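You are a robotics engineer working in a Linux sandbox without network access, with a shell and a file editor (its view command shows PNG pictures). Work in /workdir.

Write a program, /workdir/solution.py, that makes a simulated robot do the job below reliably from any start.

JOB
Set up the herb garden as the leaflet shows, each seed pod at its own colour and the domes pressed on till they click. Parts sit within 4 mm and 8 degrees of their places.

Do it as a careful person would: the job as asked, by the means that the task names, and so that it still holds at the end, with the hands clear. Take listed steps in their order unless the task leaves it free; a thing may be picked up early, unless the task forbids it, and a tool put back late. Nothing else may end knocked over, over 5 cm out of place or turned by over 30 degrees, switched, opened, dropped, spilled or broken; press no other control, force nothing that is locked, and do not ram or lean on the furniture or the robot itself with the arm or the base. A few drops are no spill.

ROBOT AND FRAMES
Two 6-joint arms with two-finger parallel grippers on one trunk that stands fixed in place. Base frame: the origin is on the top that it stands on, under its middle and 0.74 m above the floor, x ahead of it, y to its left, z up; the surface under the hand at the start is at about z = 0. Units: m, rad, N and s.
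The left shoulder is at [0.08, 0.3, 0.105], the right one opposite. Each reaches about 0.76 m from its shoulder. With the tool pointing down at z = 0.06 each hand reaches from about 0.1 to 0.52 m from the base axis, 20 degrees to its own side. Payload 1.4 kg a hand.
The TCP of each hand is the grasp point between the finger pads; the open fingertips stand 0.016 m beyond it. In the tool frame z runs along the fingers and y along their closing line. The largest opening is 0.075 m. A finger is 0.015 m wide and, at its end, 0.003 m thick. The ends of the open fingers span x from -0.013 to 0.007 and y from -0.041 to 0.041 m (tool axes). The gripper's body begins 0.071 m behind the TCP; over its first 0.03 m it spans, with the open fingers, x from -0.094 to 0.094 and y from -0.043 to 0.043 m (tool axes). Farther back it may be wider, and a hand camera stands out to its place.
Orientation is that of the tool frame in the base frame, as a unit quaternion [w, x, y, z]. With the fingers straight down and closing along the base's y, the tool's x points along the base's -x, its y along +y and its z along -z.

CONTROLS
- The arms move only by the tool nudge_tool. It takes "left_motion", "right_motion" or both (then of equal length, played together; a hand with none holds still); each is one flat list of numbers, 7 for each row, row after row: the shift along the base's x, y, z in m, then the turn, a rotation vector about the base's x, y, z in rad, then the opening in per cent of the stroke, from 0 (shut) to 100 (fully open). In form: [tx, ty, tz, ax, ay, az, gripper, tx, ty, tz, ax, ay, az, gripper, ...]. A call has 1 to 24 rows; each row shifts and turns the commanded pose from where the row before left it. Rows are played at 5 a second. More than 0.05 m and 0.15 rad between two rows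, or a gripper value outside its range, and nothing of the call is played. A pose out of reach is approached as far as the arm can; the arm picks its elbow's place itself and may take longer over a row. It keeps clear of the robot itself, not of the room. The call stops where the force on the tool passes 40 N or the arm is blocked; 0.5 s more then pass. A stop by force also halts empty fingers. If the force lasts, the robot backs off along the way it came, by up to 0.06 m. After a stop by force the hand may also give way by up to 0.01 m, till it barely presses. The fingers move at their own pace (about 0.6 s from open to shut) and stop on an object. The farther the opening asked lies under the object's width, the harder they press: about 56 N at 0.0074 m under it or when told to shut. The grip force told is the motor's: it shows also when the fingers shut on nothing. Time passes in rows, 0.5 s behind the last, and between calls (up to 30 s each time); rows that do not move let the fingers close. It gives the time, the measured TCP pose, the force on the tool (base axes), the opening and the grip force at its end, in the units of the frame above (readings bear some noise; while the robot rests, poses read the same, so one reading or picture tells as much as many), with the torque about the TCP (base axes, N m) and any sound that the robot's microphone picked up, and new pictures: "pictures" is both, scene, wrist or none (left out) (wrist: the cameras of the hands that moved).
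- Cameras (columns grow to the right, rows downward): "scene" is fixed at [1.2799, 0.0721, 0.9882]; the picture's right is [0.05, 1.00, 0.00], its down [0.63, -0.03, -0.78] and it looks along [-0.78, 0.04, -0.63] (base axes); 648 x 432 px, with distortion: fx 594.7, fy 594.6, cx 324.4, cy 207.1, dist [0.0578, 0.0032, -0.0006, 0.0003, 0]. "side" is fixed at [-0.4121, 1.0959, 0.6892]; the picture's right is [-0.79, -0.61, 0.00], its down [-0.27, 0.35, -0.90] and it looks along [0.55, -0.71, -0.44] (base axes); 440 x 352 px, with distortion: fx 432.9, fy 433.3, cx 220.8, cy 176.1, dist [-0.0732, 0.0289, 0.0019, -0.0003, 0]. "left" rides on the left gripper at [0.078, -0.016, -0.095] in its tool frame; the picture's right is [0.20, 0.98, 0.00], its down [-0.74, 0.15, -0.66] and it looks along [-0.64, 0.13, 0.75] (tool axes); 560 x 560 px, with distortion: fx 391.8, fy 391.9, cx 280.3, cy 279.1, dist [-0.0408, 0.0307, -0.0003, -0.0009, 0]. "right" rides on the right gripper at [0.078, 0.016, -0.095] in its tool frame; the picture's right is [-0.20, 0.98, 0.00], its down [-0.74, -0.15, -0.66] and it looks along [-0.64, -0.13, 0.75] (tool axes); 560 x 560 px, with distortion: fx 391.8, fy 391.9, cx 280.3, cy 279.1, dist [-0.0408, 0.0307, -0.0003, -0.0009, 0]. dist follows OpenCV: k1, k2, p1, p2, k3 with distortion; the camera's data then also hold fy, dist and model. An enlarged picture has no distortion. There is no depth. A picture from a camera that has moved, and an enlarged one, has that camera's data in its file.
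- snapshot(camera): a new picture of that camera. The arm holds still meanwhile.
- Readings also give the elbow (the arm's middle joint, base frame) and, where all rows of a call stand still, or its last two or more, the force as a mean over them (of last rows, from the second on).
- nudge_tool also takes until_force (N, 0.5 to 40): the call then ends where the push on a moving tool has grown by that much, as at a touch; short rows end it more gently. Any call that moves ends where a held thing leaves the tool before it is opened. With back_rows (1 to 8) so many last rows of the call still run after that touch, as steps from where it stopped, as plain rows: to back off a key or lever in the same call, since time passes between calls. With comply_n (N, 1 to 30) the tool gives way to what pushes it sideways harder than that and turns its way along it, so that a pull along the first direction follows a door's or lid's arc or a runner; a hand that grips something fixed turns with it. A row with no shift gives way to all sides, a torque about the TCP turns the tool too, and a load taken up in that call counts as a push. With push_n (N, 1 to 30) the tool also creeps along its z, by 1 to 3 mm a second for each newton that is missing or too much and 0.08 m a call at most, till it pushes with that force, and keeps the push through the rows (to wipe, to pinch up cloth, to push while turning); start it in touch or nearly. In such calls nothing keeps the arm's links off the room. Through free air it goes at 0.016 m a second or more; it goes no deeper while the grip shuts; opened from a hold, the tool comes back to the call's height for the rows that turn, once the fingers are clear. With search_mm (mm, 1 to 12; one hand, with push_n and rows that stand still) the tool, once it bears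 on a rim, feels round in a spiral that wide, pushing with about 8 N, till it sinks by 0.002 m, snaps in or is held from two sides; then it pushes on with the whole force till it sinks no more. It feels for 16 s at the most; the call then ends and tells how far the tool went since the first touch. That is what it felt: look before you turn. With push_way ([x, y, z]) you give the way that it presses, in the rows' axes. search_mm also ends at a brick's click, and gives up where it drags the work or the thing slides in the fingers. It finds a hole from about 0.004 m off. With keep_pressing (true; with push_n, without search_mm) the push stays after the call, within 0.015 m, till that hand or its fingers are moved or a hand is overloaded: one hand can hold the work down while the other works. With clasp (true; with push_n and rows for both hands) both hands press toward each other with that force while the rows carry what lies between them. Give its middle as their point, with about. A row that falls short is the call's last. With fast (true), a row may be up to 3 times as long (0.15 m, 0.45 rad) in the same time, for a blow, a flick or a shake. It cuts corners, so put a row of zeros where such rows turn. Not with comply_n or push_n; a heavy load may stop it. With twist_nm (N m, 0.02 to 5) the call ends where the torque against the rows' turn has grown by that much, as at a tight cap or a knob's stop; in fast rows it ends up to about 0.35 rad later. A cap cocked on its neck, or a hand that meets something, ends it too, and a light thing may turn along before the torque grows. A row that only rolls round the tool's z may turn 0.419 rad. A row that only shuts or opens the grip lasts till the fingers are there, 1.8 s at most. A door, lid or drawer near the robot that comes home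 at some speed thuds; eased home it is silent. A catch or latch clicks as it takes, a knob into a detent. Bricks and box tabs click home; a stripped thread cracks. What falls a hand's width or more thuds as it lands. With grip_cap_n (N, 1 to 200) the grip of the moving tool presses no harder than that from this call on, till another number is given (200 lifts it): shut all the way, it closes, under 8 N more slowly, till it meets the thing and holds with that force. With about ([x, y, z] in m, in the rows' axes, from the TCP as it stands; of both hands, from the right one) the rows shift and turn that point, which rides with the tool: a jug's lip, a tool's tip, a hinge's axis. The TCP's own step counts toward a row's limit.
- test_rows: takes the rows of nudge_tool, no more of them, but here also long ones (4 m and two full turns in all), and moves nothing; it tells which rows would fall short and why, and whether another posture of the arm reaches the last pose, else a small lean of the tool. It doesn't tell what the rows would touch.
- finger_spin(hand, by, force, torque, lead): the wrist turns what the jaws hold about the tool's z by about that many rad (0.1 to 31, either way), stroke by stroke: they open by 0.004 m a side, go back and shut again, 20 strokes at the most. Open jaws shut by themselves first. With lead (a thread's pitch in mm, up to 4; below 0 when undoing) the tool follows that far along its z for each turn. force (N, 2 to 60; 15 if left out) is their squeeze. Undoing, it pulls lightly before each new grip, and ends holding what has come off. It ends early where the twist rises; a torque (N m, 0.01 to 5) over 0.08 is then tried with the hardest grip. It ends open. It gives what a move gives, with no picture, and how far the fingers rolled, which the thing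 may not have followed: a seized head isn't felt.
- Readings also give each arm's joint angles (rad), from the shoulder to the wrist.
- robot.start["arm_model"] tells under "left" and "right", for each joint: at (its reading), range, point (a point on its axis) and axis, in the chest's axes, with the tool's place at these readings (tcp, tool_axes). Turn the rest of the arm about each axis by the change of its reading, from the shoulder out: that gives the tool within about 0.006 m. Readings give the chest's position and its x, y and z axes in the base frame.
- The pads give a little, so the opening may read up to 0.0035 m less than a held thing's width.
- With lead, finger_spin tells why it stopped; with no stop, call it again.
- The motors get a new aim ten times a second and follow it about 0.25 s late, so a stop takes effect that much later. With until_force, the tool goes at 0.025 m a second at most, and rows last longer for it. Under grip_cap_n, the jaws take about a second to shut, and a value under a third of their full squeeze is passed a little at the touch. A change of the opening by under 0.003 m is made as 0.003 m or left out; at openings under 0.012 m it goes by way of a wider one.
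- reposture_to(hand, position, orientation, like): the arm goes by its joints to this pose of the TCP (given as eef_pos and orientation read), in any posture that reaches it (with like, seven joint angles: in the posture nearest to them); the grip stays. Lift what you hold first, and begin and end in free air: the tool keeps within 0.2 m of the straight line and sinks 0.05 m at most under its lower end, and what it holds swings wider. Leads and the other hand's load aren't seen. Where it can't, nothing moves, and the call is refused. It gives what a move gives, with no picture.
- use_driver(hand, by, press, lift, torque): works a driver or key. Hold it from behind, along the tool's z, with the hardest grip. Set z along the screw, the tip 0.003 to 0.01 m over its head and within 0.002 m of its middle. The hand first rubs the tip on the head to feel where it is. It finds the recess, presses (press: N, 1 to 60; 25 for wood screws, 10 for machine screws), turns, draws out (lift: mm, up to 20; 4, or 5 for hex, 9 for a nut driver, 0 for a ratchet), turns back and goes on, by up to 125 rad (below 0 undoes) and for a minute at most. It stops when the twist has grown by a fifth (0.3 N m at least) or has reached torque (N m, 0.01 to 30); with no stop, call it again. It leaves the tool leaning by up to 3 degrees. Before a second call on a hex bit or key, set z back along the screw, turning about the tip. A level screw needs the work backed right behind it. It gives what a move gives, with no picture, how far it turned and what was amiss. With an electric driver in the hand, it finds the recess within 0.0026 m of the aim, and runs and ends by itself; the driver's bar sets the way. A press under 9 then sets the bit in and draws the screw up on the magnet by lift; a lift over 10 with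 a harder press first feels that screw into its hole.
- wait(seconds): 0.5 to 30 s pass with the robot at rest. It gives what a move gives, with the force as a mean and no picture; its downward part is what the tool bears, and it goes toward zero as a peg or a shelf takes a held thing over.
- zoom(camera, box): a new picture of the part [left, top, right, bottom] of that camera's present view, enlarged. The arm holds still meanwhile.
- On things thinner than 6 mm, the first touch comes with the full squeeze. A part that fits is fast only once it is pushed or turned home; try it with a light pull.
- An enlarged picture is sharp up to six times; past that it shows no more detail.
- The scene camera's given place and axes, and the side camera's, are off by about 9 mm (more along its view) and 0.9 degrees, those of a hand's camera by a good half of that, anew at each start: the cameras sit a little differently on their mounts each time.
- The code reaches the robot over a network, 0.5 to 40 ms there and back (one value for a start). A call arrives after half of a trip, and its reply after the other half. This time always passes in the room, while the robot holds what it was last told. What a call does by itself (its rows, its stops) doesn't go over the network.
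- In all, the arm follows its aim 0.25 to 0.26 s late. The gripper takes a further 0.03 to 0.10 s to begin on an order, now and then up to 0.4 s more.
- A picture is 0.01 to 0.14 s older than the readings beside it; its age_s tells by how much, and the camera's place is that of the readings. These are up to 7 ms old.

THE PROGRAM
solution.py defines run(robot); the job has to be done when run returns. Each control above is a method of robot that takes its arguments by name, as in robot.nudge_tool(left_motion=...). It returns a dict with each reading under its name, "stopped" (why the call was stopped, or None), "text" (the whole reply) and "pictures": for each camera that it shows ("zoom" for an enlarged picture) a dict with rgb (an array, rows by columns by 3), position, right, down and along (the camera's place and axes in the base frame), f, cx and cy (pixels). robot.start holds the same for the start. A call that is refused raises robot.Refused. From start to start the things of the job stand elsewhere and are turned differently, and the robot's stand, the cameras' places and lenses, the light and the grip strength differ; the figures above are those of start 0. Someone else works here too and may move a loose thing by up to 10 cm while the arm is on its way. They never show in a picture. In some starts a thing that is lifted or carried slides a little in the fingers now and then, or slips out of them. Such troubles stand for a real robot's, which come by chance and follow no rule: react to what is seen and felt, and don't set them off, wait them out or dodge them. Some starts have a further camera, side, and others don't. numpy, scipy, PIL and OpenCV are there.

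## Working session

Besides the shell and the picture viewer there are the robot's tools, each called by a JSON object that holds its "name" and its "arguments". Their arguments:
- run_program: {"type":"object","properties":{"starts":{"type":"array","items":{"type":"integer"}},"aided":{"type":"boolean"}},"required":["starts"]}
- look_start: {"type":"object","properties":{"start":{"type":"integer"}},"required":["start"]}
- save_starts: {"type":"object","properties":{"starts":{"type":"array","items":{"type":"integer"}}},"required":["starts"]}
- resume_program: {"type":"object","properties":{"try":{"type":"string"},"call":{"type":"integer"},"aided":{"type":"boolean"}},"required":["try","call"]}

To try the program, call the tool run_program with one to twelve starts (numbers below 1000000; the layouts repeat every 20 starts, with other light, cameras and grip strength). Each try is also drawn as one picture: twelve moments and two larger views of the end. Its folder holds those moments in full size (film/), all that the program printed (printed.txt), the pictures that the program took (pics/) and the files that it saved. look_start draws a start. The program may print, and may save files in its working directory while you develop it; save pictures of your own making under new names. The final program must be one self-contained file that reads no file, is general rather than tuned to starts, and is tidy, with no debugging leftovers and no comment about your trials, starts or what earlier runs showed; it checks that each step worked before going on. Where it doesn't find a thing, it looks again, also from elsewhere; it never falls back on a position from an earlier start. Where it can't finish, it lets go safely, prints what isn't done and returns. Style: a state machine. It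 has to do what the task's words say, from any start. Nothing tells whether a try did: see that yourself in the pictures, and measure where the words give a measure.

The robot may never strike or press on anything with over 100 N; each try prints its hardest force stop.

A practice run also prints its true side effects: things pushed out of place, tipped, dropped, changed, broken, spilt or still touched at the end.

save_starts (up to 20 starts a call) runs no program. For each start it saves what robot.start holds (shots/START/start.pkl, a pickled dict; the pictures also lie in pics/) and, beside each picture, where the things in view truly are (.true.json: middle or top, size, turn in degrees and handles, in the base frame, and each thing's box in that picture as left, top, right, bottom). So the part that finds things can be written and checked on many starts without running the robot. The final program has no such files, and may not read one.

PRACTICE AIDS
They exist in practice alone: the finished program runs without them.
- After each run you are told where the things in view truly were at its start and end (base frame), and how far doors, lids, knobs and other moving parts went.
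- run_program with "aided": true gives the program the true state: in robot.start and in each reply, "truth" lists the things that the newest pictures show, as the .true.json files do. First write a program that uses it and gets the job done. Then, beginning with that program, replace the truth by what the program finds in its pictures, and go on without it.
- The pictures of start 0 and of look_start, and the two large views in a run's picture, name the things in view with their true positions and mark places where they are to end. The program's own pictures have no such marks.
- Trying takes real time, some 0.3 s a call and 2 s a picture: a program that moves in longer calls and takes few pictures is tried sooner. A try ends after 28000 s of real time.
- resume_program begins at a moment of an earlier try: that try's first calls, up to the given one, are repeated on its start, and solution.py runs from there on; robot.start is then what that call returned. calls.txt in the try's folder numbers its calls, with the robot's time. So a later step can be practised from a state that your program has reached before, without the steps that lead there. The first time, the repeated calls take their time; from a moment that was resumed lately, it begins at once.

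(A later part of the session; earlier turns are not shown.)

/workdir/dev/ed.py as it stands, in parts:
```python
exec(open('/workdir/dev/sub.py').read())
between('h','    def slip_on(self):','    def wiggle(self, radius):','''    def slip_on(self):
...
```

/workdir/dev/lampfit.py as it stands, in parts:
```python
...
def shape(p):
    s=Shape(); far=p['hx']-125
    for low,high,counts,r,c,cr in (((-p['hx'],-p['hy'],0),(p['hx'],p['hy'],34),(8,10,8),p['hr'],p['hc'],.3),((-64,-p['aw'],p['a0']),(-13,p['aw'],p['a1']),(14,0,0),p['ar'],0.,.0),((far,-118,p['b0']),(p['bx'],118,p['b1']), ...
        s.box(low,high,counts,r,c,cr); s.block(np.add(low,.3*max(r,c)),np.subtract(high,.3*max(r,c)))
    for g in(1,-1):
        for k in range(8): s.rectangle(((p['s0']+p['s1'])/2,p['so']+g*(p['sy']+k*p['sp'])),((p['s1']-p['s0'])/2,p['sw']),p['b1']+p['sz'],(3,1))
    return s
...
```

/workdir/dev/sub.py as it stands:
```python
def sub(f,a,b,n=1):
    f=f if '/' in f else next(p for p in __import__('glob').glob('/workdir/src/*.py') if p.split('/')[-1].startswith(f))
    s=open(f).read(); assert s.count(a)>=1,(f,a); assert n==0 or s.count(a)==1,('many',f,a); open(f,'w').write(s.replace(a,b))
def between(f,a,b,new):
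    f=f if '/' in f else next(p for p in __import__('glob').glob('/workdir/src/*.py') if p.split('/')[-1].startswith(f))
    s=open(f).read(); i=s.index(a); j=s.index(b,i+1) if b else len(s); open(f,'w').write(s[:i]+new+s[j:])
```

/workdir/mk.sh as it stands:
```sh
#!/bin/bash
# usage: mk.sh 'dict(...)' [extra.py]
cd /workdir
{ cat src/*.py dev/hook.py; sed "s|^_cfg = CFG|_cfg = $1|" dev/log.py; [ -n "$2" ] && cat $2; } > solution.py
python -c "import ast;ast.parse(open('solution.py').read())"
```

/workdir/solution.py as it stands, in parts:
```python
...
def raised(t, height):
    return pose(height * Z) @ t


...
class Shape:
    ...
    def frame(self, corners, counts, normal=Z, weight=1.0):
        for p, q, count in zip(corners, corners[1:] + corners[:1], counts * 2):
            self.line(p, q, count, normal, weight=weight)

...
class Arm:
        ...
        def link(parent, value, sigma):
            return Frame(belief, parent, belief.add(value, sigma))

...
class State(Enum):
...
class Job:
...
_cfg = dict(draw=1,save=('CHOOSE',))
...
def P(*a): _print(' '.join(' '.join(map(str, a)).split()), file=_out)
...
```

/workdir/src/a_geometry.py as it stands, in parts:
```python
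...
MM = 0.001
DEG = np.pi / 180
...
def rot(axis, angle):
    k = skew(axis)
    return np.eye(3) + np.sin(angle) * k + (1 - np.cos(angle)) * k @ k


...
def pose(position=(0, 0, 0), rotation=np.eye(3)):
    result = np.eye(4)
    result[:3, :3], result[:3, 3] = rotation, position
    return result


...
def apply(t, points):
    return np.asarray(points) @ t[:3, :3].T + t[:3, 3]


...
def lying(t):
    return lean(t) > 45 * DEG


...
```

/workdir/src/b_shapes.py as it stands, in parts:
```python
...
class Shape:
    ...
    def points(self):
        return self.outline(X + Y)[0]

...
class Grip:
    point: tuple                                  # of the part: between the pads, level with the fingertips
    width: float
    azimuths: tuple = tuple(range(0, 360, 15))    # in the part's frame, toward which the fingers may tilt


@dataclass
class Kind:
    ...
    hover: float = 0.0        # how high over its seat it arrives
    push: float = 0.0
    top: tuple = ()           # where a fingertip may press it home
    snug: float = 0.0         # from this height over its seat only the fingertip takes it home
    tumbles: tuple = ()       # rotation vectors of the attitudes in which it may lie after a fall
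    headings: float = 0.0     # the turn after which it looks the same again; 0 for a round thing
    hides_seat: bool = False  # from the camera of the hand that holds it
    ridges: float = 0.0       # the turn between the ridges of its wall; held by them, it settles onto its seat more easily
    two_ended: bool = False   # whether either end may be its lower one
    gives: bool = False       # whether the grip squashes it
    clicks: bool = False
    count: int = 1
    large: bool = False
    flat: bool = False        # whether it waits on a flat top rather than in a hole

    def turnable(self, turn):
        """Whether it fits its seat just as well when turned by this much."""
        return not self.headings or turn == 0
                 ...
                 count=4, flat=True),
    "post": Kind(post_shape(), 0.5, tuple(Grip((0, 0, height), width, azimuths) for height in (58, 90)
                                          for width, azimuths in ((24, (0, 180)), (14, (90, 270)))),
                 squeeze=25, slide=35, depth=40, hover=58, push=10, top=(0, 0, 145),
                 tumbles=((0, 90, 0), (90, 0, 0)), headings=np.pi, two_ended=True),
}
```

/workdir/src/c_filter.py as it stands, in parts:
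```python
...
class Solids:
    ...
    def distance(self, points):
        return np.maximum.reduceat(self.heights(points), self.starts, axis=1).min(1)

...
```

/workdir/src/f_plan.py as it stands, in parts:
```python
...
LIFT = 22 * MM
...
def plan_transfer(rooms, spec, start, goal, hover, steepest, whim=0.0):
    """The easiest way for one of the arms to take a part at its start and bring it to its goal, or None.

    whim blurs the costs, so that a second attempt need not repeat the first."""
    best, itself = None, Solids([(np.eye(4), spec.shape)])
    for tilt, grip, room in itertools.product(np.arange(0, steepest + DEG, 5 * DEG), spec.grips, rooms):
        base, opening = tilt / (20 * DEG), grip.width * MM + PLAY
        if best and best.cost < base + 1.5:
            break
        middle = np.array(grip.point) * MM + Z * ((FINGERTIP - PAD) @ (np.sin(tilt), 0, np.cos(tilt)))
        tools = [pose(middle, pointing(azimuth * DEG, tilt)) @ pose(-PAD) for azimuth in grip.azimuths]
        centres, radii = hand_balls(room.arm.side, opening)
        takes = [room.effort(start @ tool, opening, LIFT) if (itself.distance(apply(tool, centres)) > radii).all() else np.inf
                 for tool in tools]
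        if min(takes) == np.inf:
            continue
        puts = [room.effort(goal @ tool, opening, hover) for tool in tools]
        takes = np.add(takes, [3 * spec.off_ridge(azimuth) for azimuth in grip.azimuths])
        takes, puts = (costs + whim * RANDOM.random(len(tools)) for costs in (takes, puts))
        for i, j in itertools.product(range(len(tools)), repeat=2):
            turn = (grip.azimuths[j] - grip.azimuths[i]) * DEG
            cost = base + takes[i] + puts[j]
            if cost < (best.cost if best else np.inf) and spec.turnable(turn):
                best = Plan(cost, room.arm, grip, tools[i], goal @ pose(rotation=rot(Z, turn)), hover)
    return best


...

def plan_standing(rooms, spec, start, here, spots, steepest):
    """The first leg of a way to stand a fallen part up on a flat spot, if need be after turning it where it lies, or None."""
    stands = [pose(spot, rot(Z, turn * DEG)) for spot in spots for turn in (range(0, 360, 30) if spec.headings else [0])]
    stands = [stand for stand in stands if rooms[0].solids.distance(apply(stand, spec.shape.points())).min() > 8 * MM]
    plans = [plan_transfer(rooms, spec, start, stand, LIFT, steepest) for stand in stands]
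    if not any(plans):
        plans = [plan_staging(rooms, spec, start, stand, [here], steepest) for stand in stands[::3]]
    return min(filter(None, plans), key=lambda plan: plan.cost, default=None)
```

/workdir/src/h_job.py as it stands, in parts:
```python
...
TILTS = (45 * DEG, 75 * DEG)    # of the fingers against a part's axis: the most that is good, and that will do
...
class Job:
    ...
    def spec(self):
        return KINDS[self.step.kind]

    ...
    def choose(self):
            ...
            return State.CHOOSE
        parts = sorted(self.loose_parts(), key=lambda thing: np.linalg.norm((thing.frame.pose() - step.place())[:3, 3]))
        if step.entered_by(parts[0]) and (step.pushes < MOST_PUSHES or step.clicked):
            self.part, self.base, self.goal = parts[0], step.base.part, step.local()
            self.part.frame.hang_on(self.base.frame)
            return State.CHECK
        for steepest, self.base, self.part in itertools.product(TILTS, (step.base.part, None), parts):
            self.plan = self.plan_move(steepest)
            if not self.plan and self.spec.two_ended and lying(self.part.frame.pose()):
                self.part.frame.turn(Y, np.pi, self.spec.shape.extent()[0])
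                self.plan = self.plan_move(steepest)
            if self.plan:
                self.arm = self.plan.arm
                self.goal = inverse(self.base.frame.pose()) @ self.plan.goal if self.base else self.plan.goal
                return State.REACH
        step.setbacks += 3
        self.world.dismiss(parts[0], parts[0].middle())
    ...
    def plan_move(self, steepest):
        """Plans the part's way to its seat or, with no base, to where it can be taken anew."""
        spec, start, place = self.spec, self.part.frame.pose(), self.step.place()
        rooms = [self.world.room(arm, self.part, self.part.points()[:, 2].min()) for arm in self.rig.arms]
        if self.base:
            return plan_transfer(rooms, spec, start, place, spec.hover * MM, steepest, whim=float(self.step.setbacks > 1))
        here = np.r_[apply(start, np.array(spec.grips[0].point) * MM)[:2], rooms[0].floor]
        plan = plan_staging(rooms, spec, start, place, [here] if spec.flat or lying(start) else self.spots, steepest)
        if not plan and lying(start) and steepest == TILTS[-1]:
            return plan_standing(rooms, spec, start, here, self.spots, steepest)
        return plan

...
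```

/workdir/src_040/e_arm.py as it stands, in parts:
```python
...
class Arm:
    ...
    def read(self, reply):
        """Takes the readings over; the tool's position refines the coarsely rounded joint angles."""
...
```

```bash
cd /workdir; python - <<'E'
exec(open('/workdir/dev/sub.py').read())
between('f','def plan_standing(',None,'''def plan_standing(rooms, spec, start, spots):
    """A way to stand a fallen part up on one of some flat spots, or None."""
    stands = [pose(spot, rot(Z, turn * DEG)) for spot in spots for turn in (range(0, 360, 30) if spec.headings else [0])]
    plans = [plan_transfer(rooms, spec, start, stand, LIFT, 90 * DEG) for stand in stands
             if rooms[0].solids.distance(apply(stand, spec.shape.points())).min() > 8 * MM]
    return min(filter(None, plans), key=lambda plan: plan.cost, default=None)


''')
sub('h','plan_standing(rooms, spec, start, here, self.spots, steepest)','plan_standing(rooms, spec, start, self.spots)')
sub('b','''    azimuths: tuple = tuple(range(0, 360, 15))    # in the part's frame, toward which the fingers may tilt
''','''    azimuths: tuple = tuple(range(0, 360, 15))    # in the part's frame, toward which the fingers may tilt
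    least_tilt: float = 0.0
''')
sub('b','''tuple(Grip((0, 0, height), width, azimuths) for height in (58, 90)
''','''tuple(Grip((0, 0, height), width, azimuths, tilt)
                                          for height, tilt in ((90, 0), (58, 45), (115, 60))
''')
sub('f','''            break
        middle =''','''            break
        if tilt < grip.least_tilt * DEG:
            continue
        middle =''')
E
sed -i "s/^    if (x,tum,yaw) not in.*//" dev/t20.py;  timeout 575 python dev/t20.py
```

```text
0.275 -0.039 0 0 left STAGE 7.4 UP [ 231. -231.   15.] tilt 15>75 115 w24 12s
0.275 -0.039 0 45 left STAGE 7.6 UP [ 231. -231.   15.] tilt 15>75 90 w24 8s
0.275 -0.039 0 90 none 12s
0.275 -0.039 0 135 right STAGE 7.2 UP [463. -60.  16.] tilt 25>65 115 w24 9s
0.275 -0.039 1 0 right STAGE 9.6 LY [365. -57.  28.] tilt 30>30 115 w14 7s
0.275 -0.039 1 45 right STAGE 4.9 UP [463. -60.  16.] tilt 40>50 58 w14 16s
0.275 -0.039 1 90 left  7.7 UP [369. 156.  66.] tilt 35>55 58 w14 1s
0.275 -0.039 1 135 left STAGE 6.8 LY [350. -28.  28.] tilt 15>15 58 w14 1s
0.4 -0.15 0 0 left STAGE 8.1 UP [ 231. -168.   15.] tilt 25>65 115 w24 8s
0.4 -0.15 0 45 none 15s
0.4 -0.15 0 90 right  10.1 UP [369. 156.  66.] tilt 15>75 90 w24 1s
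0.4 -0.15 0 135 right  8.5 UP [369. 156.  66.] tilt 15>75 90 w24 1s
0.4 -0.15 1 0 right STAGE 6.9 UP [463. -60.  16.] tilt 10>80 90 w14 8s
0.4 -0.15 1 45 right STAGE 4.9 UP [463. -60.  16.] tilt 40>50 90 w14 11s
0.4 -0.15 1 90 left STAGE 7.3 LY [ 337. -228.   28.] tilt 30>30 115 w14 2s
0.4 -0.15 1 135 none 15s
0.33 -0.06 0 0 left STAGE 7.6 UP [ 231. -168.   15.] tilt 25>65 115 w24 8s
0.33 -0.06 0 45 left STAGE 10.0 UP [ 231. -231.   15.] tilt 0>90 115 w24 7s
0.33 -0.06 0 90 right STAGE 7.5 UP [463. -60.  16.] tilt 25>65 115 w24 8s
0.33 -0.06 0 135 right STAGE 7.3 UP [463. -60.  16.] tilt 20>70 115 w24 9s
0.33 -0.06 1 0 right STAGE 5.2 UP [463. -60.  16.] tilt 40>50 90 w14 13s
0.33 -0.06 1 45 right STAGE 5.1 UP [463. -60.  16.] tilt 40>50 58 w14 16s
0.33 -0.06 1 90 left STAGE 6.9 LY [390. -15.  28.] tilt 35>35 90 w14 1s
0.33 -0.06 1 135 left STAGE 7.5 LY [429. -24.  28.] tilt 15>15 115 w14 7s
0.47 0.1 0 0 none 12s
0.47 0.1 0 45 left STAGE 7.8 UP [ 231. -231.   15.] tilt 15>75 58 w24 9s
0.47 0.1 0 90 left  8.6 UP [369. 156.  66.] tilt 30>60 90 w24 1s
0.47 0.1 0 135 none 13s
0.47 0.1 1 0 left  6.5 UP [369. 156.  66.] tilt 35>55 58 w14 1s
0.47 0.1 1 45 none 14s
0.47 0.1 1 90 none 12s
0.47 0.1 1 135 left STAGE 6.7 LY [434.   1.  12.] tilt 15>15 58 w14 2s
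0.2 0.2 0 0 none 14s
0.2 0.2 0 45 left STAGE 7.5 UP [ 231. -231.   15.] tilt 20>70 115 w24 6s
0.2 0.2 0 90 none 10s
0.2 0.2 0 135 none 13s
0.2 0.2 1 0 none 10s
0.2 0.2 1 90 none 12s
```

```bash
cd /workdir; cat > dev/x13.py <<'E'
def extra(job):
    if _cfg.get('load'):
        job.spots += [np.array([.463, -.06, .016])]
        if '210' in _cfg['load']:
            ch, gr = Job.choose, Job.grasp
            def choose(self):
                st = ch(self)
                if st is State.REACH and self.part.kind == 'post': self.plan.tool = raised(self.plan.tool, 17 * MM)
                return st
            def grasp(self):
                st = gr(self)
                if self.part.kind == 'post':
                    self.plan.tool = raised(self.plan.tool, -17 * MM); self.part.frame.link.value = self.part.frame.link.value @ pose(17 * MM * Z); P('CORRUPT')
                return st
            Job.choose, Job.grasp = choose, grasp
E
grep -h "^CHOOSE n=712" runs/040_start215/log.txt; grep -h "^CHOOSE n=689" runs/040_start210/log.txt;  grep -h "^CHOOSE n=587" runs/040_start217/log.txt
./mk.sh "dict(draw=1,save=('CHOOSE',),load={1165:'/workdir/runs/040_start215/j0712_CHOOSE.pkl',$(grep -h '^CHOOSE n=689' runs/040_start210/log.txt | sed -E 's/.*t=([0-9]+).*/\1/'):'/workdir/runs/040_start210/j0689_CHOOSE.pkl',$(grep -h '^CHOOSE n=587' runs/040_start217/log.txt | sed -E 's/.*t=([0-9]+).*/\1/'):'/workdir/runs/040_start217/j0587_CHOOSE.pkl'})" dev/x13.py; grep "^_cfg" solution.py; head -3 runs/040_start215/calls.txt
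```

```text
CHOOSE n=712 t=1165
CHOOSE n=689 t=1076
CHOOSE n=587 t=939
_cfg = dict(draw=1,save=('CHOOSE',),load={1165:'/workdir/runs/040_start215/j0712_CHOOSE.pkl',1076:'/workdir/runs/040_start210/j0689_CHOOSE.pkl',939:'/workdir/runs/040_start217/j0587_CHOOSE.pkl'})
1 2.4 s nudge_tool
2 5.3 s nudge_tool
3 5.3 s snapshot
```

{"name": "resume_program", "arguments": {"try": "040_start215", "call": 712}}

```text
start 215: the program ran to its end; ended at 1500 s after 194 calls; force stops 0; side effects: none; picture: runs/041_start215/film.png
truly, at the start (base frame, m): herb garden tank middle [0.312, 0.158, 0.053], turned -89.0 degrees; water pump middle [0.463, -0.06, 0.043], turned -90.0 degrees; growing deck middle [0.324, 0.385, 0.03], turned 0.0 degrees; water gauge middle [0.463, -0.15, 0.039], turned -90.0 degrees; net pot middle [0.385, -0.042, 0.033], turned -90.0 degrees; basil seed pod middle [0.309, -0.166, 0.036], turned -90.0 degrees; net pot middle [0.385, -0.104, 0.033], turned -90.0 degrees; thyme seed pod middle [0.309, -0.042, 0.036], turned -90.0 degrees; net pot middle [0.385, -0.166, 0.033], turned -90.0 degrees; dill seed pod middle [0.309, -0.228, 0.036], turned -90.0 degrees; net pot middle [0.385, -0.228, 0.033], turned -90.0 degrees; chive seed pod middle [0.309, -0.104, 0.036], turned -90.0 degrees; lamp post middle [0.463, -0.228, 0.077], turned -90.0 degrees; grow lamp middle [0.324, 0.519, 0.033], turned -180.0 degrees; pod dome middle [0.235, -0.042, 0.037], turned -90.0 degrees; pod dome middle [0.235, -0.104, 0.037], turned -90.0 degrees
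truly, at the end (base frame, m): herb garden tank middle [0.312, 0.158, 0.053], turned -89.0 degrees; growing deck middle [0.298, 0.157, 0.08], turned -89.0 degrees; net pot middle [0.28, 0.252, 0.059], turned -87.0 degrees; basil seed pod middle [0.28, 0.251, 0.066], turned -45.0 degrees; net pot middle [0.282, 0.189, 0.059], turned -72.0 degrees; thyme seed pod middle [0.281, 0.19, 0.066], turned -60.0 degrees; net pot middle [0.283, 0.125, 0.059], turned -71.0 degrees; dill seed pod middle [0.283, 0.125, 0.066], turned -41.0 degrees; net pot middle [0.283, 0.06, 0.059], turned -30.0 degrees; chive seed pod middle [0.284, 0.06, 0.066], turned -78.0 degrees; lamp post middle [0.277, -0.04, 0.023], turned -88.0 degrees; grow lamp middle [0.324, 0.519, 0.033], turned -180.0 degrees; pod dome middle [0.28, 0.252, 0.097], turned -58.0 degrees; pod dome middle [0.282, 0.189, 0.097], turned -87.0 degrees; pod dome middle [0.283, 0.125, 0.097], turned -76.0 degrees; pod dome middle [0.283, 0.06, 0.097], turned 31.0 degrees
Not done: post, lamp
```

{"name": "resume_program", "arguments": {"try": "040_start210", "call": 689}}

```text
start 210: the program ran to its end; ended at 1310 s after 142 calls; force stops 0; side effects: none; picture: runs/042_start210/film.png
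truly, at the start (base frame, m): herb garden tank middle [0.353, 0.152, 0.053], turned -87.0 degrees; water pump middle [0.463, -0.06, 0.043], turned -90.0 degrees; growing deck middle [0.321, 0.406, 0.03], turned -4.0 degrees; water gauge middle [0.463, -0.15, 0.039], turned -90.0 degrees; net pot middle [0.385, -0.042, 0.033], turned -90.0 degrees; basil seed pod middle [0.309, -0.166, 0.036], turned -90.0 degrees; net pot middle [0.385, -0.104, 0.033], turned -90.0 degrees; thyme seed pod middle [0.309, -0.042, 0.036], turned -90.0 degrees; net pot middle [0.385, -0.166, 0.033], turned -90.0 degrees; dill seed pod middle [0.309, -0.228, 0.036], turned -90.0 degrees; net pot middle [0.385, -0.228, 0.033], turned -90.0 degrees; chive seed pod middle [0.309, -0.104, 0.036], turned -90.0 degrees; lamp post middle [0.463, -0.228, 0.077], turned -90.0 degrees; grow lamp middle [0.329, 0.54, 0.033], turned 176.0 degrees; pod dome middle [0.235, -0.042, 0.037], turned -90.0 degrees; pod dome middle [0.235, -0.104, 0.037], turned -90.0 degrees
truly, at the end (base frame, m): herb garden tank middle [0.353, 0.152, 0.053], turned -87.0 degrees; water pump middle [0.364, 0.217, 0.036], turned -87.0 degrees; growing deck middle [0.34, 0.151, 0.08], turned -87.0 degrees; water gauge middle [0.375, 0.067, 0.057], turned -86.0 degrees; net pot middle [0.32, 0.245, 0.059], turned -79.0 degrees; basil seed pod middle [0.32, 0.244, 0.066], turned -42.0 degrees; net pot middle [0.321, 0.183, 0.059], turned -66.0 degrees; thyme seed pod middle [0.32, 0.184, 0.066], turned -61.0 degrees; net pot middle [0.326, 0.118, 0.059], turned -73.0 degrees; dill seed pod middle [0.326, 0.119, 0.066], turned -38.0 degrees; net pot middle [0.328, 0.054, 0.059], turned -42.0 degrees; chive seed pod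 middle [0.327, 0.054, 0.066], turned -73.0 degrees; lamp post middle [0.41, 0.155, 0.138], turned -87.0 degrees; grow lamp middle [0.359, 0.153, 0.197], turned -87.0 degrees; pod dome middle [0.32, 0.245, 0.097], turned -27.0 degrees; pod dome middle [0.321, 0.183, 0.097], turned -69.0 degrees
The herb garden is set up.
```

{"name": "resume_program", "arguments": {"try": "040_start217", "call": 587}}

```text
start 217: the program ran to its end; ended at 1153 s after 126 calls; force stops 0; side effects: none; picture: runs/043_start217/film.png
truly, at the start (base frame, m): herb garden tank middle [0.361, 0.162, 0.053], turned -88.0 degrees; water pump middle [0.463, -0.06, 0.043], turned -90.0 degrees; growing deck middle [0.325, 0.398, 0.03], turned -1.0 degrees; water gauge middle [0.463, -0.15, 0.039], turned -90.0 degrees; net pot middle [0.385, -0.042, 0.033], turned -90.0 degrees; basil seed pod middle [0.309, -0.166, 0.036], turned -90.0 degrees; net pot middle [0.385, -0.104, 0.033], turned -90.0 degrees; thyme seed pod middle [0.309, -0.042, 0.036], turned -90.0 degrees; net pot middle [0.385, -0.166, 0.033], turned -90.0 degrees; dill seed pod middle [0.309, -0.228, 0.036], turned -90.0 degrees; net pot middle [0.385, -0.228, 0.033], turned -90.0 degrees; chive seed pod middle [0.309, -0.104, 0.036], turned -90.0 degrees; lamp post middle [0.463, -0.228, 0.077], turned -90.0 degrees; grow lamp middle [0.328, 0.533, 0.033], turned 179.0 degrees; pod dome middle [0.235, -0.042, 0.037], turned -90.0 degrees; pod dome middle [0.235, -0.104, 0.037], turned -90.0 degrees
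truly, at the end (base frame, m): herb garden tank middle [0.361, 0.162, 0.053], turned -88.0 degrees; water pump middle [0.372, 0.226, 0.036], turned -88.0 degrees; growing deck middle [0.347, 0.161, 0.08], turned -88.0 degrees; water gauge middle [0.381, 0.078, 0.057], turned -45.0 degrees; net pot middle [0.329, 0.256, 0.059], turned -87.0 degrees; basil seed pod middle [0.328, 0.255, 0.066], turned -29.0 degrees; net pot middle [0.331, 0.192, 0.059], turned -58.0 degrees; thyme seed pod middle [0.33, 0.192, 0.066], turned -58.0 degrees; net pot middle [0.333, 0.129, 0.059], turned -61.0 degrees; dill seed pod middle [0.334, 0.129, 0.066], turned -63.0 degrees; net pot middle [0.335, 0.065, 0.059], turned -44.0 degrees; chive seed pod middle [0.334, 0.065, 0.066], turned -61.0 degrees; lamp post middle [0.417, 0.164, 0.138], turned -88.0 degrees; grow lamp middle [0.367, 0.163, 0.197], turned -88.0 degrees; pod dome middle [0.329, 0.256, 0.097], turned -63.0 degrees; pod dome middle [0.331, 0.192, 0.097], turned -93.0 degrees
The herb garden is set up.
```

```bash
cd /workdir; for r in 042_start210 043_start217; do awk '/lamp$/{exit} {print}' runs/$r/log.txt | grep -v "^settle\|^#" | cut -c1-150; echo; done; grep -v "^settle" runs/041_start215/log.txt | cut -c1-170 | head -90
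```

```text
CHOOSE n=689 t=1076
plan right STAGE cost 2.6 tilt 10 az -1>-1 (0, 0, 90) from [ 451. -231. 3.]
REACH n=689 t=1076 post
@693 post:74/8 hand [-0.1 0.5 39.6 0.2 -0.1 0.2]
@695 post:75/8 hand [-1.5 -1.4 1. -0.1 0.2 -0.2]
GRASP n=695 t=1093 post
@698 post:87/5 hand [-1.7 0.1 0.9 0.4 -0.6 -0.6]
@700 post:85/8 hand [-1.5 0.3 0.8 0.2 0.2 -0.8]
CORRUPT
CARRY n=700 t=1098 post
ALIGN n=703 t=1105 post
@704 post:52/8 hand [-1.6 0.3 1.3 0.3 0.1 -1. ] seat [-0.9 1.4 21.8 -0.1 0.4 0.6]
INSERT n=704 t=1105 post
RELEASE n=706 t=1110 post
CHECK n=710 t=1115 post
@711 post:88/8 hand [-0.4 1.2 64.1 2.2 1.9 -1.8] seat [ 3.1 0.4 -0.4 -0.1 0.3 -0.2]
CHOOSE n=711 t=1115
plan left cost 3.6 tilt 25 az -1>3 (0, 0, 90) from [225. -42. 15.]
REACH n=711 t=1115 post
@718 post:82/8 hand [-1.6 0.2 38.4 -0.1 0.1 0.2]
@720 post:83/8 hand [ 1.2 1.3 0.6 -0.8 0.2 -0.5]
GRASP n=720 t=1135 post
@723 post:92/6 hand [ 0.7 -0. 0.7 -0.7 0.3 -0.5]
@725 post:89/8 hand [ 0.4 0.1 1. -0.5 0.1 0.1]
CORRUPT
CARRY n=725 t=1140 post
ALIGN n=728 t=1147 post
@729 tank:86/2 post:87/8 hand [ 8. 0.2 16.2 0.6 1.2 1.2] seat [-3.5 -0.5 41.8 -0.3 0.8 -1.1]
@731 tank:78/1 post:70/8 hand [ 8. 0.2 16.1 0.4 1.1 1. ] seat [-0.2 -0.7 57.3 0.1 -0. 0.3]
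@733 tank:79/2 post:82/9 hand [ 7.5 0.2 16.4 0.3 0.5 1. ] seat [ 1.1 -1. 44.7 -0.2 -0.2 -0.1]
@736 tank:74/2 post:77/8 hand [ 7.2 0.3 16.7 0. 0.6 0.5] seat [ 0.4 1.4 44.1 0.3 0.3 0.6]
@741 tank:77/2 post:78/8 hand [ 7. 0.4 16.9 -0. 0.7 0.3] seat [ 0.2 0.3 44.5 -0. 0.2 0.4]
INSERT n=741 t=1163 post
@743 tank:83/3 post:90/6 hand [ 7. 0.4 16.7 -0.3 1.1 0.1] seat [ 1.3 0.3 6.2 0.1 -0.3 0.2]
@746 tank:88/3 post:89/6 hand [ 9.8 0. 14.1 -0.8 3.6 0.1] seat [ 2.3 -0. -0.8 -0.1 -0.7 0.2]
RELEASE n=746 t=1170 post
CHECK n=749 t=1175 post
@750 tank:90/2 post:84/7 hand [10.5 -0.2 56.5 -0.8 5. 0.1] seat [ 1.4 0.1 -1.3 -0.2 0.5 0.1]
CHOOSE n=750 t=1175
plan left STAGE cost 4.1 tilt 0 az 86>146 (-45, 0, 3.5) from [315. 491. 17.]

CHOOSE n=587 t=939
plan right STAGE cost 2.6 tilt 15 az -1>-1 (0, 0, 90) from [ 466. -239. 3.]
REACH n=587 t=939 post
@592 post:74/8 hand [-0.4 0.5 40.3 0.2 0.5 0.3]
@594 post:75/8 hand [-0.6 1.8 -0.6 -0.3 -0.2 -0.4]
GRASP n=594 t=957 post
@597 post:80/6 hand [-0.8 -0.3 0.2 -1.4 0.6 -0.3]
@599 post:84/8 hand [-0.9 -0.5 0.2 -1.5 1.1 -0.4]
CARRY n=599 t=961 post
ALIGN n=602 t=970 post
@603 post:85/8 hand [-1.3 -0.6 0.6 -1.6 1.1 -0.4] seat [-0.2 0.3 22.7 0.1 -0. 0. ]
INSERT n=603 t=970 post
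RELEASE n=605 t=975 post
CHECK n=608 t=980 post
@609 post:79/8 hand [-2.8 1.1 41.6 -1. 2.3 -0.8] seat [ 0.2 -0. 0.6 0.1 0.4 0. ]
CHOOSE n=609 t=980
plan left cost 3.9 tilt 30 az -1>1 (0, 0, 90) from [241. -45. 16.]
REACH n=609 t=980 post
@615 post:88/8 hand [ 0.7 -0.4 41.5 -0.4 0.6 -0.1]
@617 post:81/8 hand [ 1.1 -0.7 -0.9 0.2 -0.1 0.4]
GRASP n=617 t=999 post
@620 post:79/5 hand [ 1.2 -0.3 -1.5 0. 0.3 -0.6]
@622 post:76/8 hand [ 1.4 -0.1 -1.9 0.2 -0.3 -0.6]
CARRY n=622 t=1004 post
ALIGN n=625 t=1012 post
@626 tank:70/2 post:71/8 hand [ 1.6 -0.3 -1.2 -0.2 0.7 -0.4] seat [-1.9 0.2 57.7 0.6 1.2 -0.1]
@628 tank:83/2 post:79/7 hand [ 1.4 -0.2 -1.2 -0.1 0.9 -0.5] seat [-0.9 1.8 59.3 0. 0.1 0.1]
@630 tank:87/2 post:58/8 hand [ 1.3 -0.1 -1.1 0.1 1.2 -0.5] seat [-0.4 -0.4 45.8 -0. 0.2 -0.3]
INSERT n=630 t=1015 post
@632 tank:85/3 post:81/5 hand [ 2.2 -0.1 0.8 -0.4 1.4 -0.2] seat [ 1.3 -0.4 11.6 -0.2 -1.2 0.1]
@635 tank:90/3 post:89/5 hand [ 4.3 -0.7 -1.1 -1.1 3.2 0.6] seat [ 1.7 0.6 -0.2 0.5 -1.1 0. ]
RELEASE n=635 t=1022 post
CHECK n=638 t=1027 post
@639 tank:85/2 post:88/7 hand [ 1.7 0.7 37. -0.9 4.5 -0.1] seat [ 0.5 0.1 -0.7 0. 0.5 0.4]
CHOOSE n=639 t=1027
plan left STAGE cost 4.4 tilt 0 az 88>148 (-45, 0, 3.5) from [342. 478. 17.]

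CHOOSE n=712 t=1165
plan left STAGE cost 2.3 tilt 18 az 4>-56 (0, 0, 90) from [225. -43. 17.]
REACH n=712 t=1165 post
@714 post:48/8 hand [13.8 -2.9 39.6 -1. -7. 0.9] seat [-29.5 -5.2 10.3 22.8 -5.4 54.8]
@716 post:58/8 hand [-9.9 -1. 40.7 -1.4 6.1 -1.4]
@718 !post:23/8 hand [-1. 1.2 40.4 -0.1 0.2 -0. ]
RECOVER n=718 t=1175 post !! Unseen ['post']
FIND n=719 t=1177 post
@724 green:66/5c14 purple:64/5c2 yellow:80/5c0 pink:83/5c22 gauge:79/6 pot:39/5c28 tank:62/8 deck:57/5c27 dome:47/6 dome:53/7 dome:32/6 dome:66/8 !pot:31/4c9 !pot:32/5c8 
adopt post scan [ 346. -37. 22. -129. -4. 123.]
adopt post scan [204. -39. 17. 1. 90. 5.]
adopt post scan [337. -57. 17. 71. -68. -68.]
adopt post scan [191. -67. 20. 69. 71. 72.]
@727 post:75/10 hand [ 362.1 -375.1 87.7 85.3 37.7 -131.5]
CHOOSE n=727 t=1207
plan left cost 8.8 tilt 36 az -178>0 (0, 0, 58) from [346. -34. 23.]
REACH n=727 t=1207 post
@734 post:89/10 hand [-0.3 1.4 41.1 0.1 -0.7 -0.1]
@736 post:84/8 hand [ 0.8 -1. -0.6 0.3 -0.4 -0. ]
GRASP n=736 t=1230 post
#738 grip_c=25 F [0 0 0] w 23.6 g 22 z 36.4
@739 post:89/6 hand [ 0.9 -0.4 -0.1 -0.2 -0.2 0.6]
@741 post:91/6 hand [ 0.9 -0.4 0. -0.4 -0.3 0.4]
CARRY n=741 t=1234 post
ALIGN n=745 t=1249 post
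@746 tank:95/1 post:93/5 hand [ 1.2 -0.5 0.4 -0.4 -0.6 0.1] seat [ 0. 0.3 59.8 0. -0.3 -0.2]
@748 tank:92/2 post:91/6 hand [ 1.2 -0.5 0.5 -0.6 -0.9 0.1] seat [ 1.7 -1.6 40. 0.5 0.2 0.3]
@753 tank:92/2 post:79/6 hand [ 1.3 -0.6 0.6 -0.6 -1.1 0.1] seat [-0.5 1.3 46.3 0.2 -0.1 0.1]
@756 tank:95/2 post:79/6 hand [ 1.3 -0.6 0.8 -0.7 -1.1 -0. ] seat [ 0.2 0.9 46.1 0.2 0.1 0.1]
INSERT n=756 t=1262 post
#757 until_=12 F [-2 1 5] w 23.6 g 21 z 139.7
@758 tank:80/2 hand [ 0.2 -0.6 0. -0.7 -1.1 -0. ] seat [ 1.2 -0.4 0.3 0.4 0. 0.4]
#759 push_n=10 F [-6 -1 13] w 23.6 g 21 z 135.2
@761 tank:58/1 hand [ 2.6 -0.5 -8.6 -0.5 2.2 1. ] seat [-18. -2.8 3.7 0.1 -0.5 -2.9]
CARRY n=763 t=1273 post
ALIGN n=766 t=1277 post
@767 post:64/6 hand [ 1.7 -1.5 -7.5 -0.6 0.8 0.5] seat [ 3.1 -1.2 64.6 -0.6 -2.3 0.3]
@770 post:65/6 !tank:27/1 hand [ 1.6 -1.3 -6.6 -0.7 0.6 0.4] seat [ 0.7 -0.4 58.5 -0.3 -0.2 -0.1]
@772 tank:73/2 post:71/6 hand [ 1.4 -1.1 -5.8 -0.4 0.5 0.6] seat [15.3 2.8 39.3 0.6 1.1 2.3]
@775 tank:73/2 post:72/6 hand [ 1.3 -1. -5.1 -0.4 0.3 0.6] seat [ 0.7 0.1 44. -0.1 -0.2 0.4]
INSERT n=775 t=1286 post
#776 until_=12 F [-1 2 8] w 23.6 g 21 z 175.0
@777 tank:75/2 post:57/5 hand [ 4.6 -0.6 -3.4 -1.6 1. 1.7] seat [26.9 -4.4 38.3 -0.6 -6.8 2. ]
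#779 until_=12 F [-3 -1 9] w 23.6 g 21 z 166.9
@780 tank:61/2 post:54/4 hand [ 4. -1.3 -3.4 -3. 2.3 3.3] seat [17.6 2.7 28.8 0.8 -4. 2.4]
#781 push_n=10 F [-3 1 11] w 23.6 g 21 z 164.0
@783 tank:66/2 post:69/3 hand [ 6.2 -1.2 -7.8 -2.4 5.1 4.9] seat [12.2 3.7 27.4 1.2 -3.1 1.9]
#784 push_n=20 F [-9 4 21] w 23.8 g 22 z 157.0
@787 tank:50/2 post:53/3 hand [ 12.4 -3.3 -13.6 -7.7 6.5 6.6] seat [14.5 5.6 19.9 4.6 -3.3 6.4]
CARRY n=789 t=1311 post
ALIGN n=793 t=1317 post
@794 post:53/6 hand [ 0.8 -4.5 -18. -7.8 6.7 0.8] seat [ 3.6 -3.4 74.8 -4.9 0.2 3.4]
@798 tank:93/1 post:72/6 hand [ 0.9 -4.5 -17.3 -9.7 6. -0.5] seat [ 1.2 -0.5 56.6 -0.4 -0.7 2. ]
@802 tank:94/1 post:72/6 hand [ 8.2 -3.6 -12.2 -8.5 7.1 -0.5] seat [ 1.5 -0.8 47.3 -0.6 1.2 -0.8]
@804 post:77/6 hand [ 2. -4.1 -15.2 -10.1 7.5 -1.5] seat [-0.3 2.1 65.5 0.3 0.4 1.7]
@806 tank:74/2 post:76/6 hand [ 1.8 -4.2 -15. -10.5 7.9 -1.8] seat [ 1. -1.2 49.7 -0.5 -0.3 0.6]
@811 tank:57/2 post:72/6 hand [ 1.5 -4. -14.5 -9.7 8.4 -1.4] seat [-0.6 1.9 43.2 0.2 0.7 -0.7]
@814 tank:76/2 post:80/6 hand [ 1. -3.8 -14. -9.8 9.2 -1.6] seat [-0.1 -0.5 45.4 -0.2 0.8 0.1]
INSERT n=814 t=1345 post
#815 until_=12 F [-1 0 7] w 23.6 g 21 z 168.6
@816 tank:56/3 post:47/8 hand [-11.7 -1.9 -6.8 -3.5 32.3 1.9] seat [ 1.7 -2.3 44.3 -0. 17.2 -7.3]
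@817 tank:65/2 post:57/5 hand [-4.7 -1.5 -7.1 -2.1 32. 2.3] seat [-0.5 -2.4 37.8 -0.3 16.9 -8.6]
@818 tank:73/2 post:64/6 hand [-3.7 -1.5 -7.3 -1.8 32.3 2.4] seat [-1.3 -2.4 37. -0.4 17.2 -8.8]
CARRY n=821 t=1351 post
CARRY n=821 t=1351 post
ALIGN n=825 t=1365 post
@826 post:81/8 hand [-6.9 -0.4 -4.7 -0.6 39.6 0.4]
@828 post:84/8 hand [-7. -0.3 -4.4 -0.8 39.6 0.3]
INSERT n=828 t=1368 post
#829 until_=12 F [ 1 -1 4] w 23.6 g 22 z 34.4
#830 push_n=5 F [ 3 -4 8] w 23.6 g 21 z 34.1
RELEASE n=830 t=1374 post
CHECK n=833 t=1378 post
@834 post:85/10 hand [-4.1 4.4 35.7 -2.9 40.2 0.9] seat [-0.8 2.2 2.2 0.7 -0. 0.2]
CHOOSE n=834 t=1378
plan left cost 8.9 tilt 35 az -179>-0 (0, 0, 58) from [343. -36. 23.]
REACH n=834 t=1378 post
@836 post:98/10 hand [ 2.4 2. 40.6 -0.1 0.3 0.1]
@838 post:83/8 hand [ 1.9 -2.8 -0.1 -0. 0.2 -0.6]
@842 post:87/8 hand [-0.9 0.6 0.8 0.4 0.1 0. ]
GRASP n=842 t=1390 post
#844 grip_c=25 F [ 0 -2 0] w 23.6 g 21 z 38.8
@845 post:92/6 hand [-1.2 -0.3 1.4 -0.1 0.3 0.2]
@847 post:94/6 hand [-1.3 -0.3 1.8 -0.3 0.3 0.1]
CARRY n=847 t=1395 post
ALIGN n=851 t=1410 post
@852 tank:92/1 post:91/5 hand [-1.5 -0.5 2.1 -0.2 -0.5 0.1] seat [ 3. -2.2 59.5 -0.4 -0.7 0.1]
@854 tank:81/1 post:76/6 hand [-1.4 -0.6 2. -0.4 -0.7 -0. ] seat [ 1.2 1.5 58.2 -0.1 -0.3 0.5]
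@856 tank:71/1 post:91/6 hand [-1.1 -0.5 2.4 -0.4 -0.6 -0. ] seat [ 1.6 -1.3 41.8 0.4 0.5 -0.3]
@860 tank:66/2 post:82/6 hand [-1.1 -0.5 2.5 -0.5 -0.5 -0.1] seat [-0.1 0.7 45.7 0.2 0.1 0.2]
```

```bash
cd /workdir; grep -v "^settle" runs/041_start215/log.txt | cut -c1-150 | tail -n +91 | head -50; python - <<'E'
import cv2, numpy as np
ims=[cv2.imread(f'/workdir/runs/041_start215/o{n:04d}.jpg') for n in (739,756,758,761,777,780)]
cv2.imwrite('/workdir/pics/a.png', np.vstack([np.hstack(ims[:3]),np.hstack(ims[3:])]))
E
```

```text
INSERT n=860 t=1419 post
#861 until_=12 F [ 2 -1 4] w 23.6 g 21 z 149.5
@862 tank:60/2 post:56/4 hand [-1.4 -0.2 2.6 -0.2 -0. -0.3] seat [15.8 -9.7 12.5 -2.6 -3. 0.6]
#863 push_n=10 F [-1 1 7] w 23.6 g 21 z 117.7
@865 hand [-15.8 0.9 -10. -0.6 1.7 0.5] seat [15.8 -9.7 0. -2.6 -3. 0.6]
CARRY n=867 t=1430 post
ALIGN n=871 t=1436 post
@872 tank:75/2 post:77/6 hand [-2.2 -0.3 0.1 0.8 -2.6 0.3] seat [ 8. -4.1 46.7 -1.5 -5.1 -0.9]
@874 tank:80/1 post:81/6 hand [-2.3 -0.3 0.5 0.8 -2.5 0.3] seat [ 0.4 0.4 59.6 0.1 0.3 -0.2]
@876 tank:71/2 post:83/6 hand [-2.7 -0.2 0.7 1. -2.2 0.2] seat [-0.3 -0. 46.3 -0.4 0. -0.2]
INSERT n=876 t=1439 post
#877 until_=12 F [3 0 3] w 23.6 g 20 z 143.4
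@878 tank:66/2 post:85/2 hand [-2.9 -0.1 0.6 1.4 -1.9 0.4] seat [13.6 -4.9 8.2 -1.1 -2.1 0.6]
#879 push_n=10 F [0 0 8] w 23.6 g 20 z 116.4
@881 tank:34/1 hand [-16.1 2.3 -15.2 1.2 0.8 1.7] seat [13.7 -4.8 -0.1 -1.1 -2.1 0.6]
CARRY n=883 t=1451 post
CARRY n=883 t=1451 post
ALIGN n=888 t=1467 post
@889 post:76/5 hand [-2.1 0.2 -3.3 3.2 -2.1 0.4]
@891 post:85/6 hand [-0.7 0. -2. 2.3 -4.7 0.5]
@893 post:86/6 hand [-0.1 -0.1 -1.4 1.8 -5.9 0.5]
@895 post:86/6 hand [ 0.6 -0.2 -1.2 1.4 -6.9 0.5]
INSERT n=895 t=1473 post
#896 until_=12 F [0 1 3] w 23.6 g 21 z 40.1
#897 push_n=5 F [0 2 6] w 23.6 g 21 z 38.7
RELEASE n=897 t=1480 post
CHECK n=901 t=1485 post
@902 post:88/10 hand [ 4.1 -1.6 41.7 1.4 -8.3 0.5] seat [ 0.5 1.6 -5.1 -0.1 0.1 1. ]
CHOOSE n=902 t=1485
FINISH n=902 t=1485 post
Not done: post, lamp
labels [[96, 0, 0, 0], [2, 189, 0, 2], [5, 0, 217, 0], [0, 3, 0, 213]]
real 529
```

View /workdir/pics/a.png

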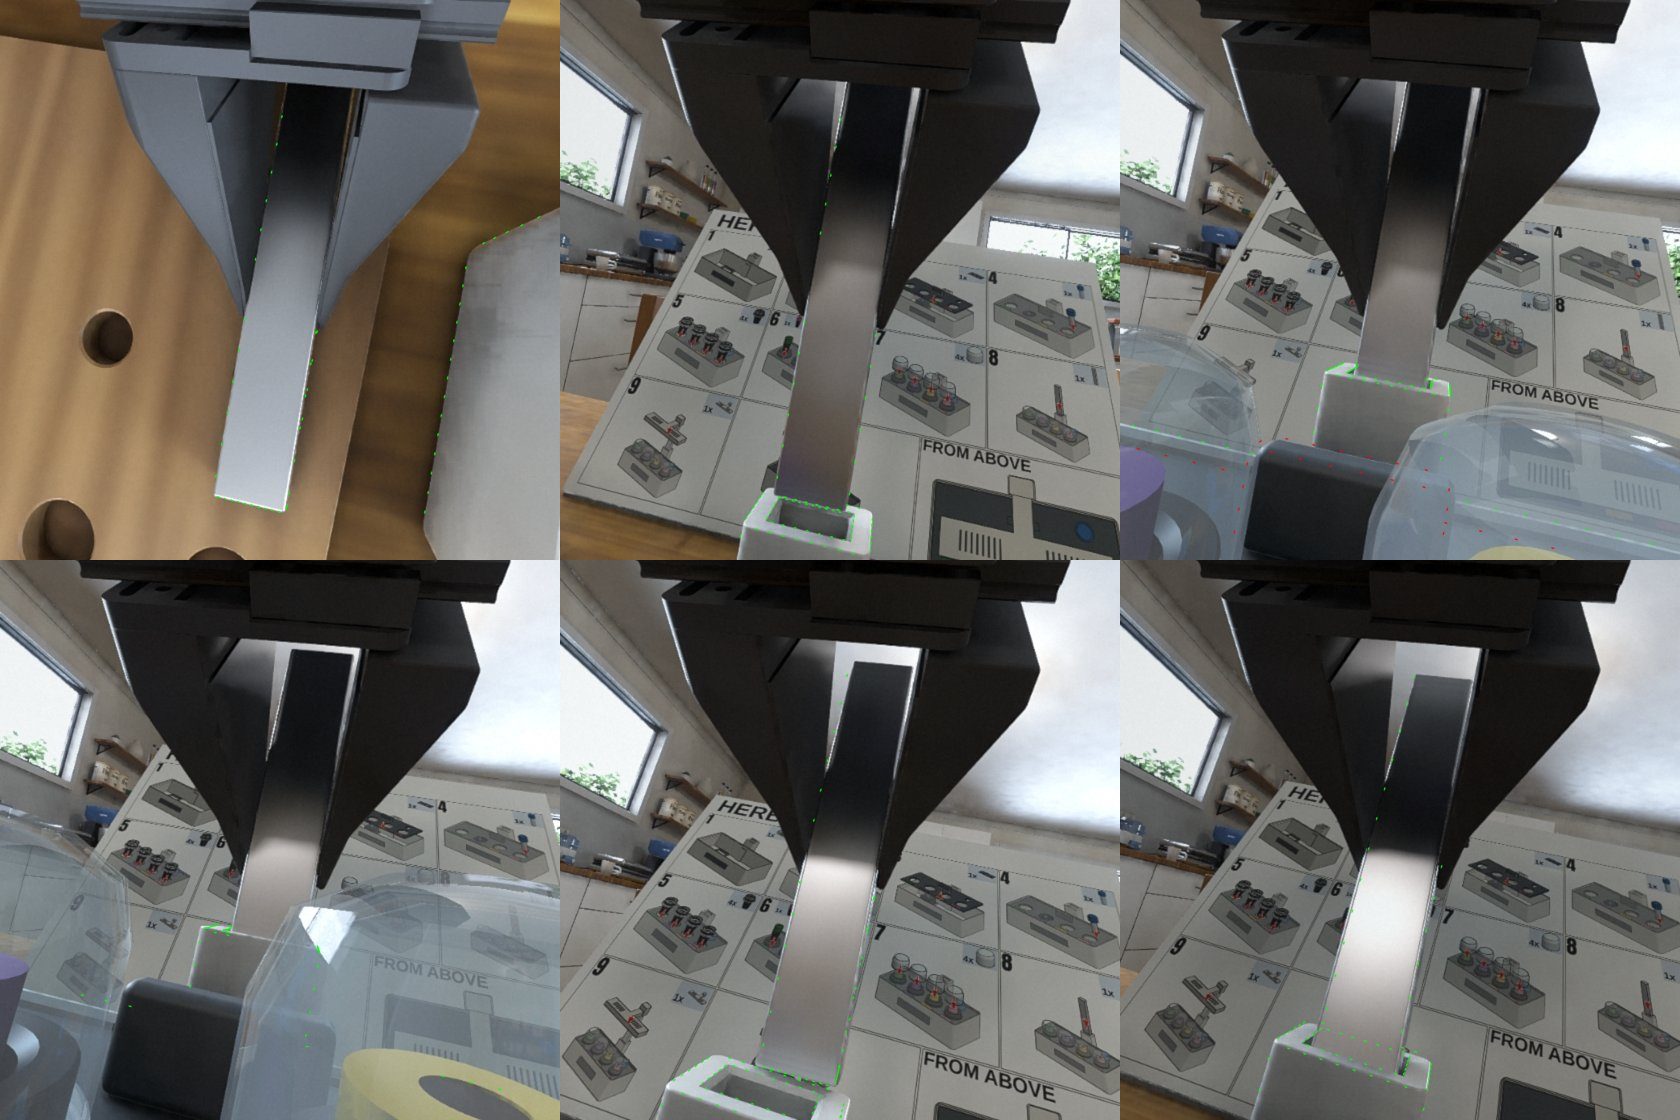

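```bash
cd /workdir; python - <<'E'
exec(open('/workdir/dev/sub.py').read())
sub('b','''    two_ended: bool = False   # whether either end may be its lower one
''','''    rod: bool = False         # either end may be its lower one; once fallen, it is best stood up first
''')
sub('b','two_ended=True','rod=True')
sub('h','self.spec.two_ended','self.spec.rod')
sub('h','if not plan and lying(start) and steepest == TILTS[-1]:','if not plan and lying(start) and steepest == TILTS[0 if spec.rod else 1]:')
E
./mk.sh "dict(draw=1,save=('CHOOSE',),load={1165:'/workdir/runs/040_start215/j0712_CHOOSE.pkl'})" dev/x13.py
```

```text
(no output)
```

{"name": "resume_program", "arguments": {"try": "040_start215", "call": 712}}

```text
start 215: the program ran to its end; ended at 1529 s after 147 calls; force stops 0; side effects: none; picture: runs/044_start215/film.png
truly, at the start (base frame, m): herb garden tank middle [0.312, 0.158, 0.053], turned -89.0 degrees; water pump middle [0.463, -0.06, 0.043], turned -90.0 degrees; growing deck middle [0.324, 0.385, 0.03], turned 0.0 degrees; water gauge middle [0.463, -0.15, 0.039], turned -90.0 degrees; net pot middle [0.385, -0.042, 0.033], turned -90.0 degrees; basil seed pod middle [0.309, -0.166, 0.036], turned -90.0 degrees; net pot middle [0.385, -0.104, 0.033], turned -90.0 degrees; thyme seed pod middle [0.309, -0.042, 0.036], turned -90.0 degrees; net pot middle [0.385, -0.166, 0.033], turned -90.0 degrees; dill seed pod middle [0.309, -0.228, 0.036], turned -90.0 degrees; net pot middle [0.385, -0.228, 0.033], turned -90.0 degrees; chive seed pod middle [0.309, -0.104, 0.036], turned -90.0 degrees; lamp post middle [0.463, -0.228, 0.077], turned -90.0 degrees; grow lamp middle [0.324, 0.519, 0.033], turned -180.0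 degrees; pod dome middle [0.235, -0.042, 0.037], turned -90.0 degrees; pod dome middle [0.235, -0.104, 0.037], turned -90.0 degrees
truly, at the end (base frame, m): herb garden tank middle [0.312, 0.158, 0.053], turned -89.0 degrees; growing deck middle [0.298, 0.157, 0.08], turned -89.0 degrees; water gauge middle [0.33, 0.072, 0.057], turned -120.0 degrees; net pot middle [0.281, 0.252, 0.059], turned -87.0 degrees; basil seed pod middle [0.281, 0.251, 0.066], turned -45.0 degrees; net pot middle [0.283, 0.19, 0.059], turned -72.0 degrees; thyme seed pod middle [0.282, 0.19, 0.066], turned -60.0 degrees; net pot middle [0.283, 0.124, 0.059], turned -70.0 degrees; dill seed pod middle [0.282, 0.125, 0.066], turned -40.0 degrees; net pot middle [0.284, 0.06, 0.059], turned -30.0 degrees; chive seed pod middle [0.285, 0.06, 0.066], turned -79.0 degrees; lamp post middle [0.472, -0.054, 0.089], turned 121.0 degrees; grow lamp middle [0.324, 0.519, 0.033], turned -180.0 degrees; pod dome middle [0.281, 0.252, 0.097], turned -59.0 degrees; pod dome middle [0.283, 0.19, 0.097], turned -88.0 degrees; pod dome middle [0.283, 0.124, 0.097], turned -75.0 degrees
Not done: post, lamp
```

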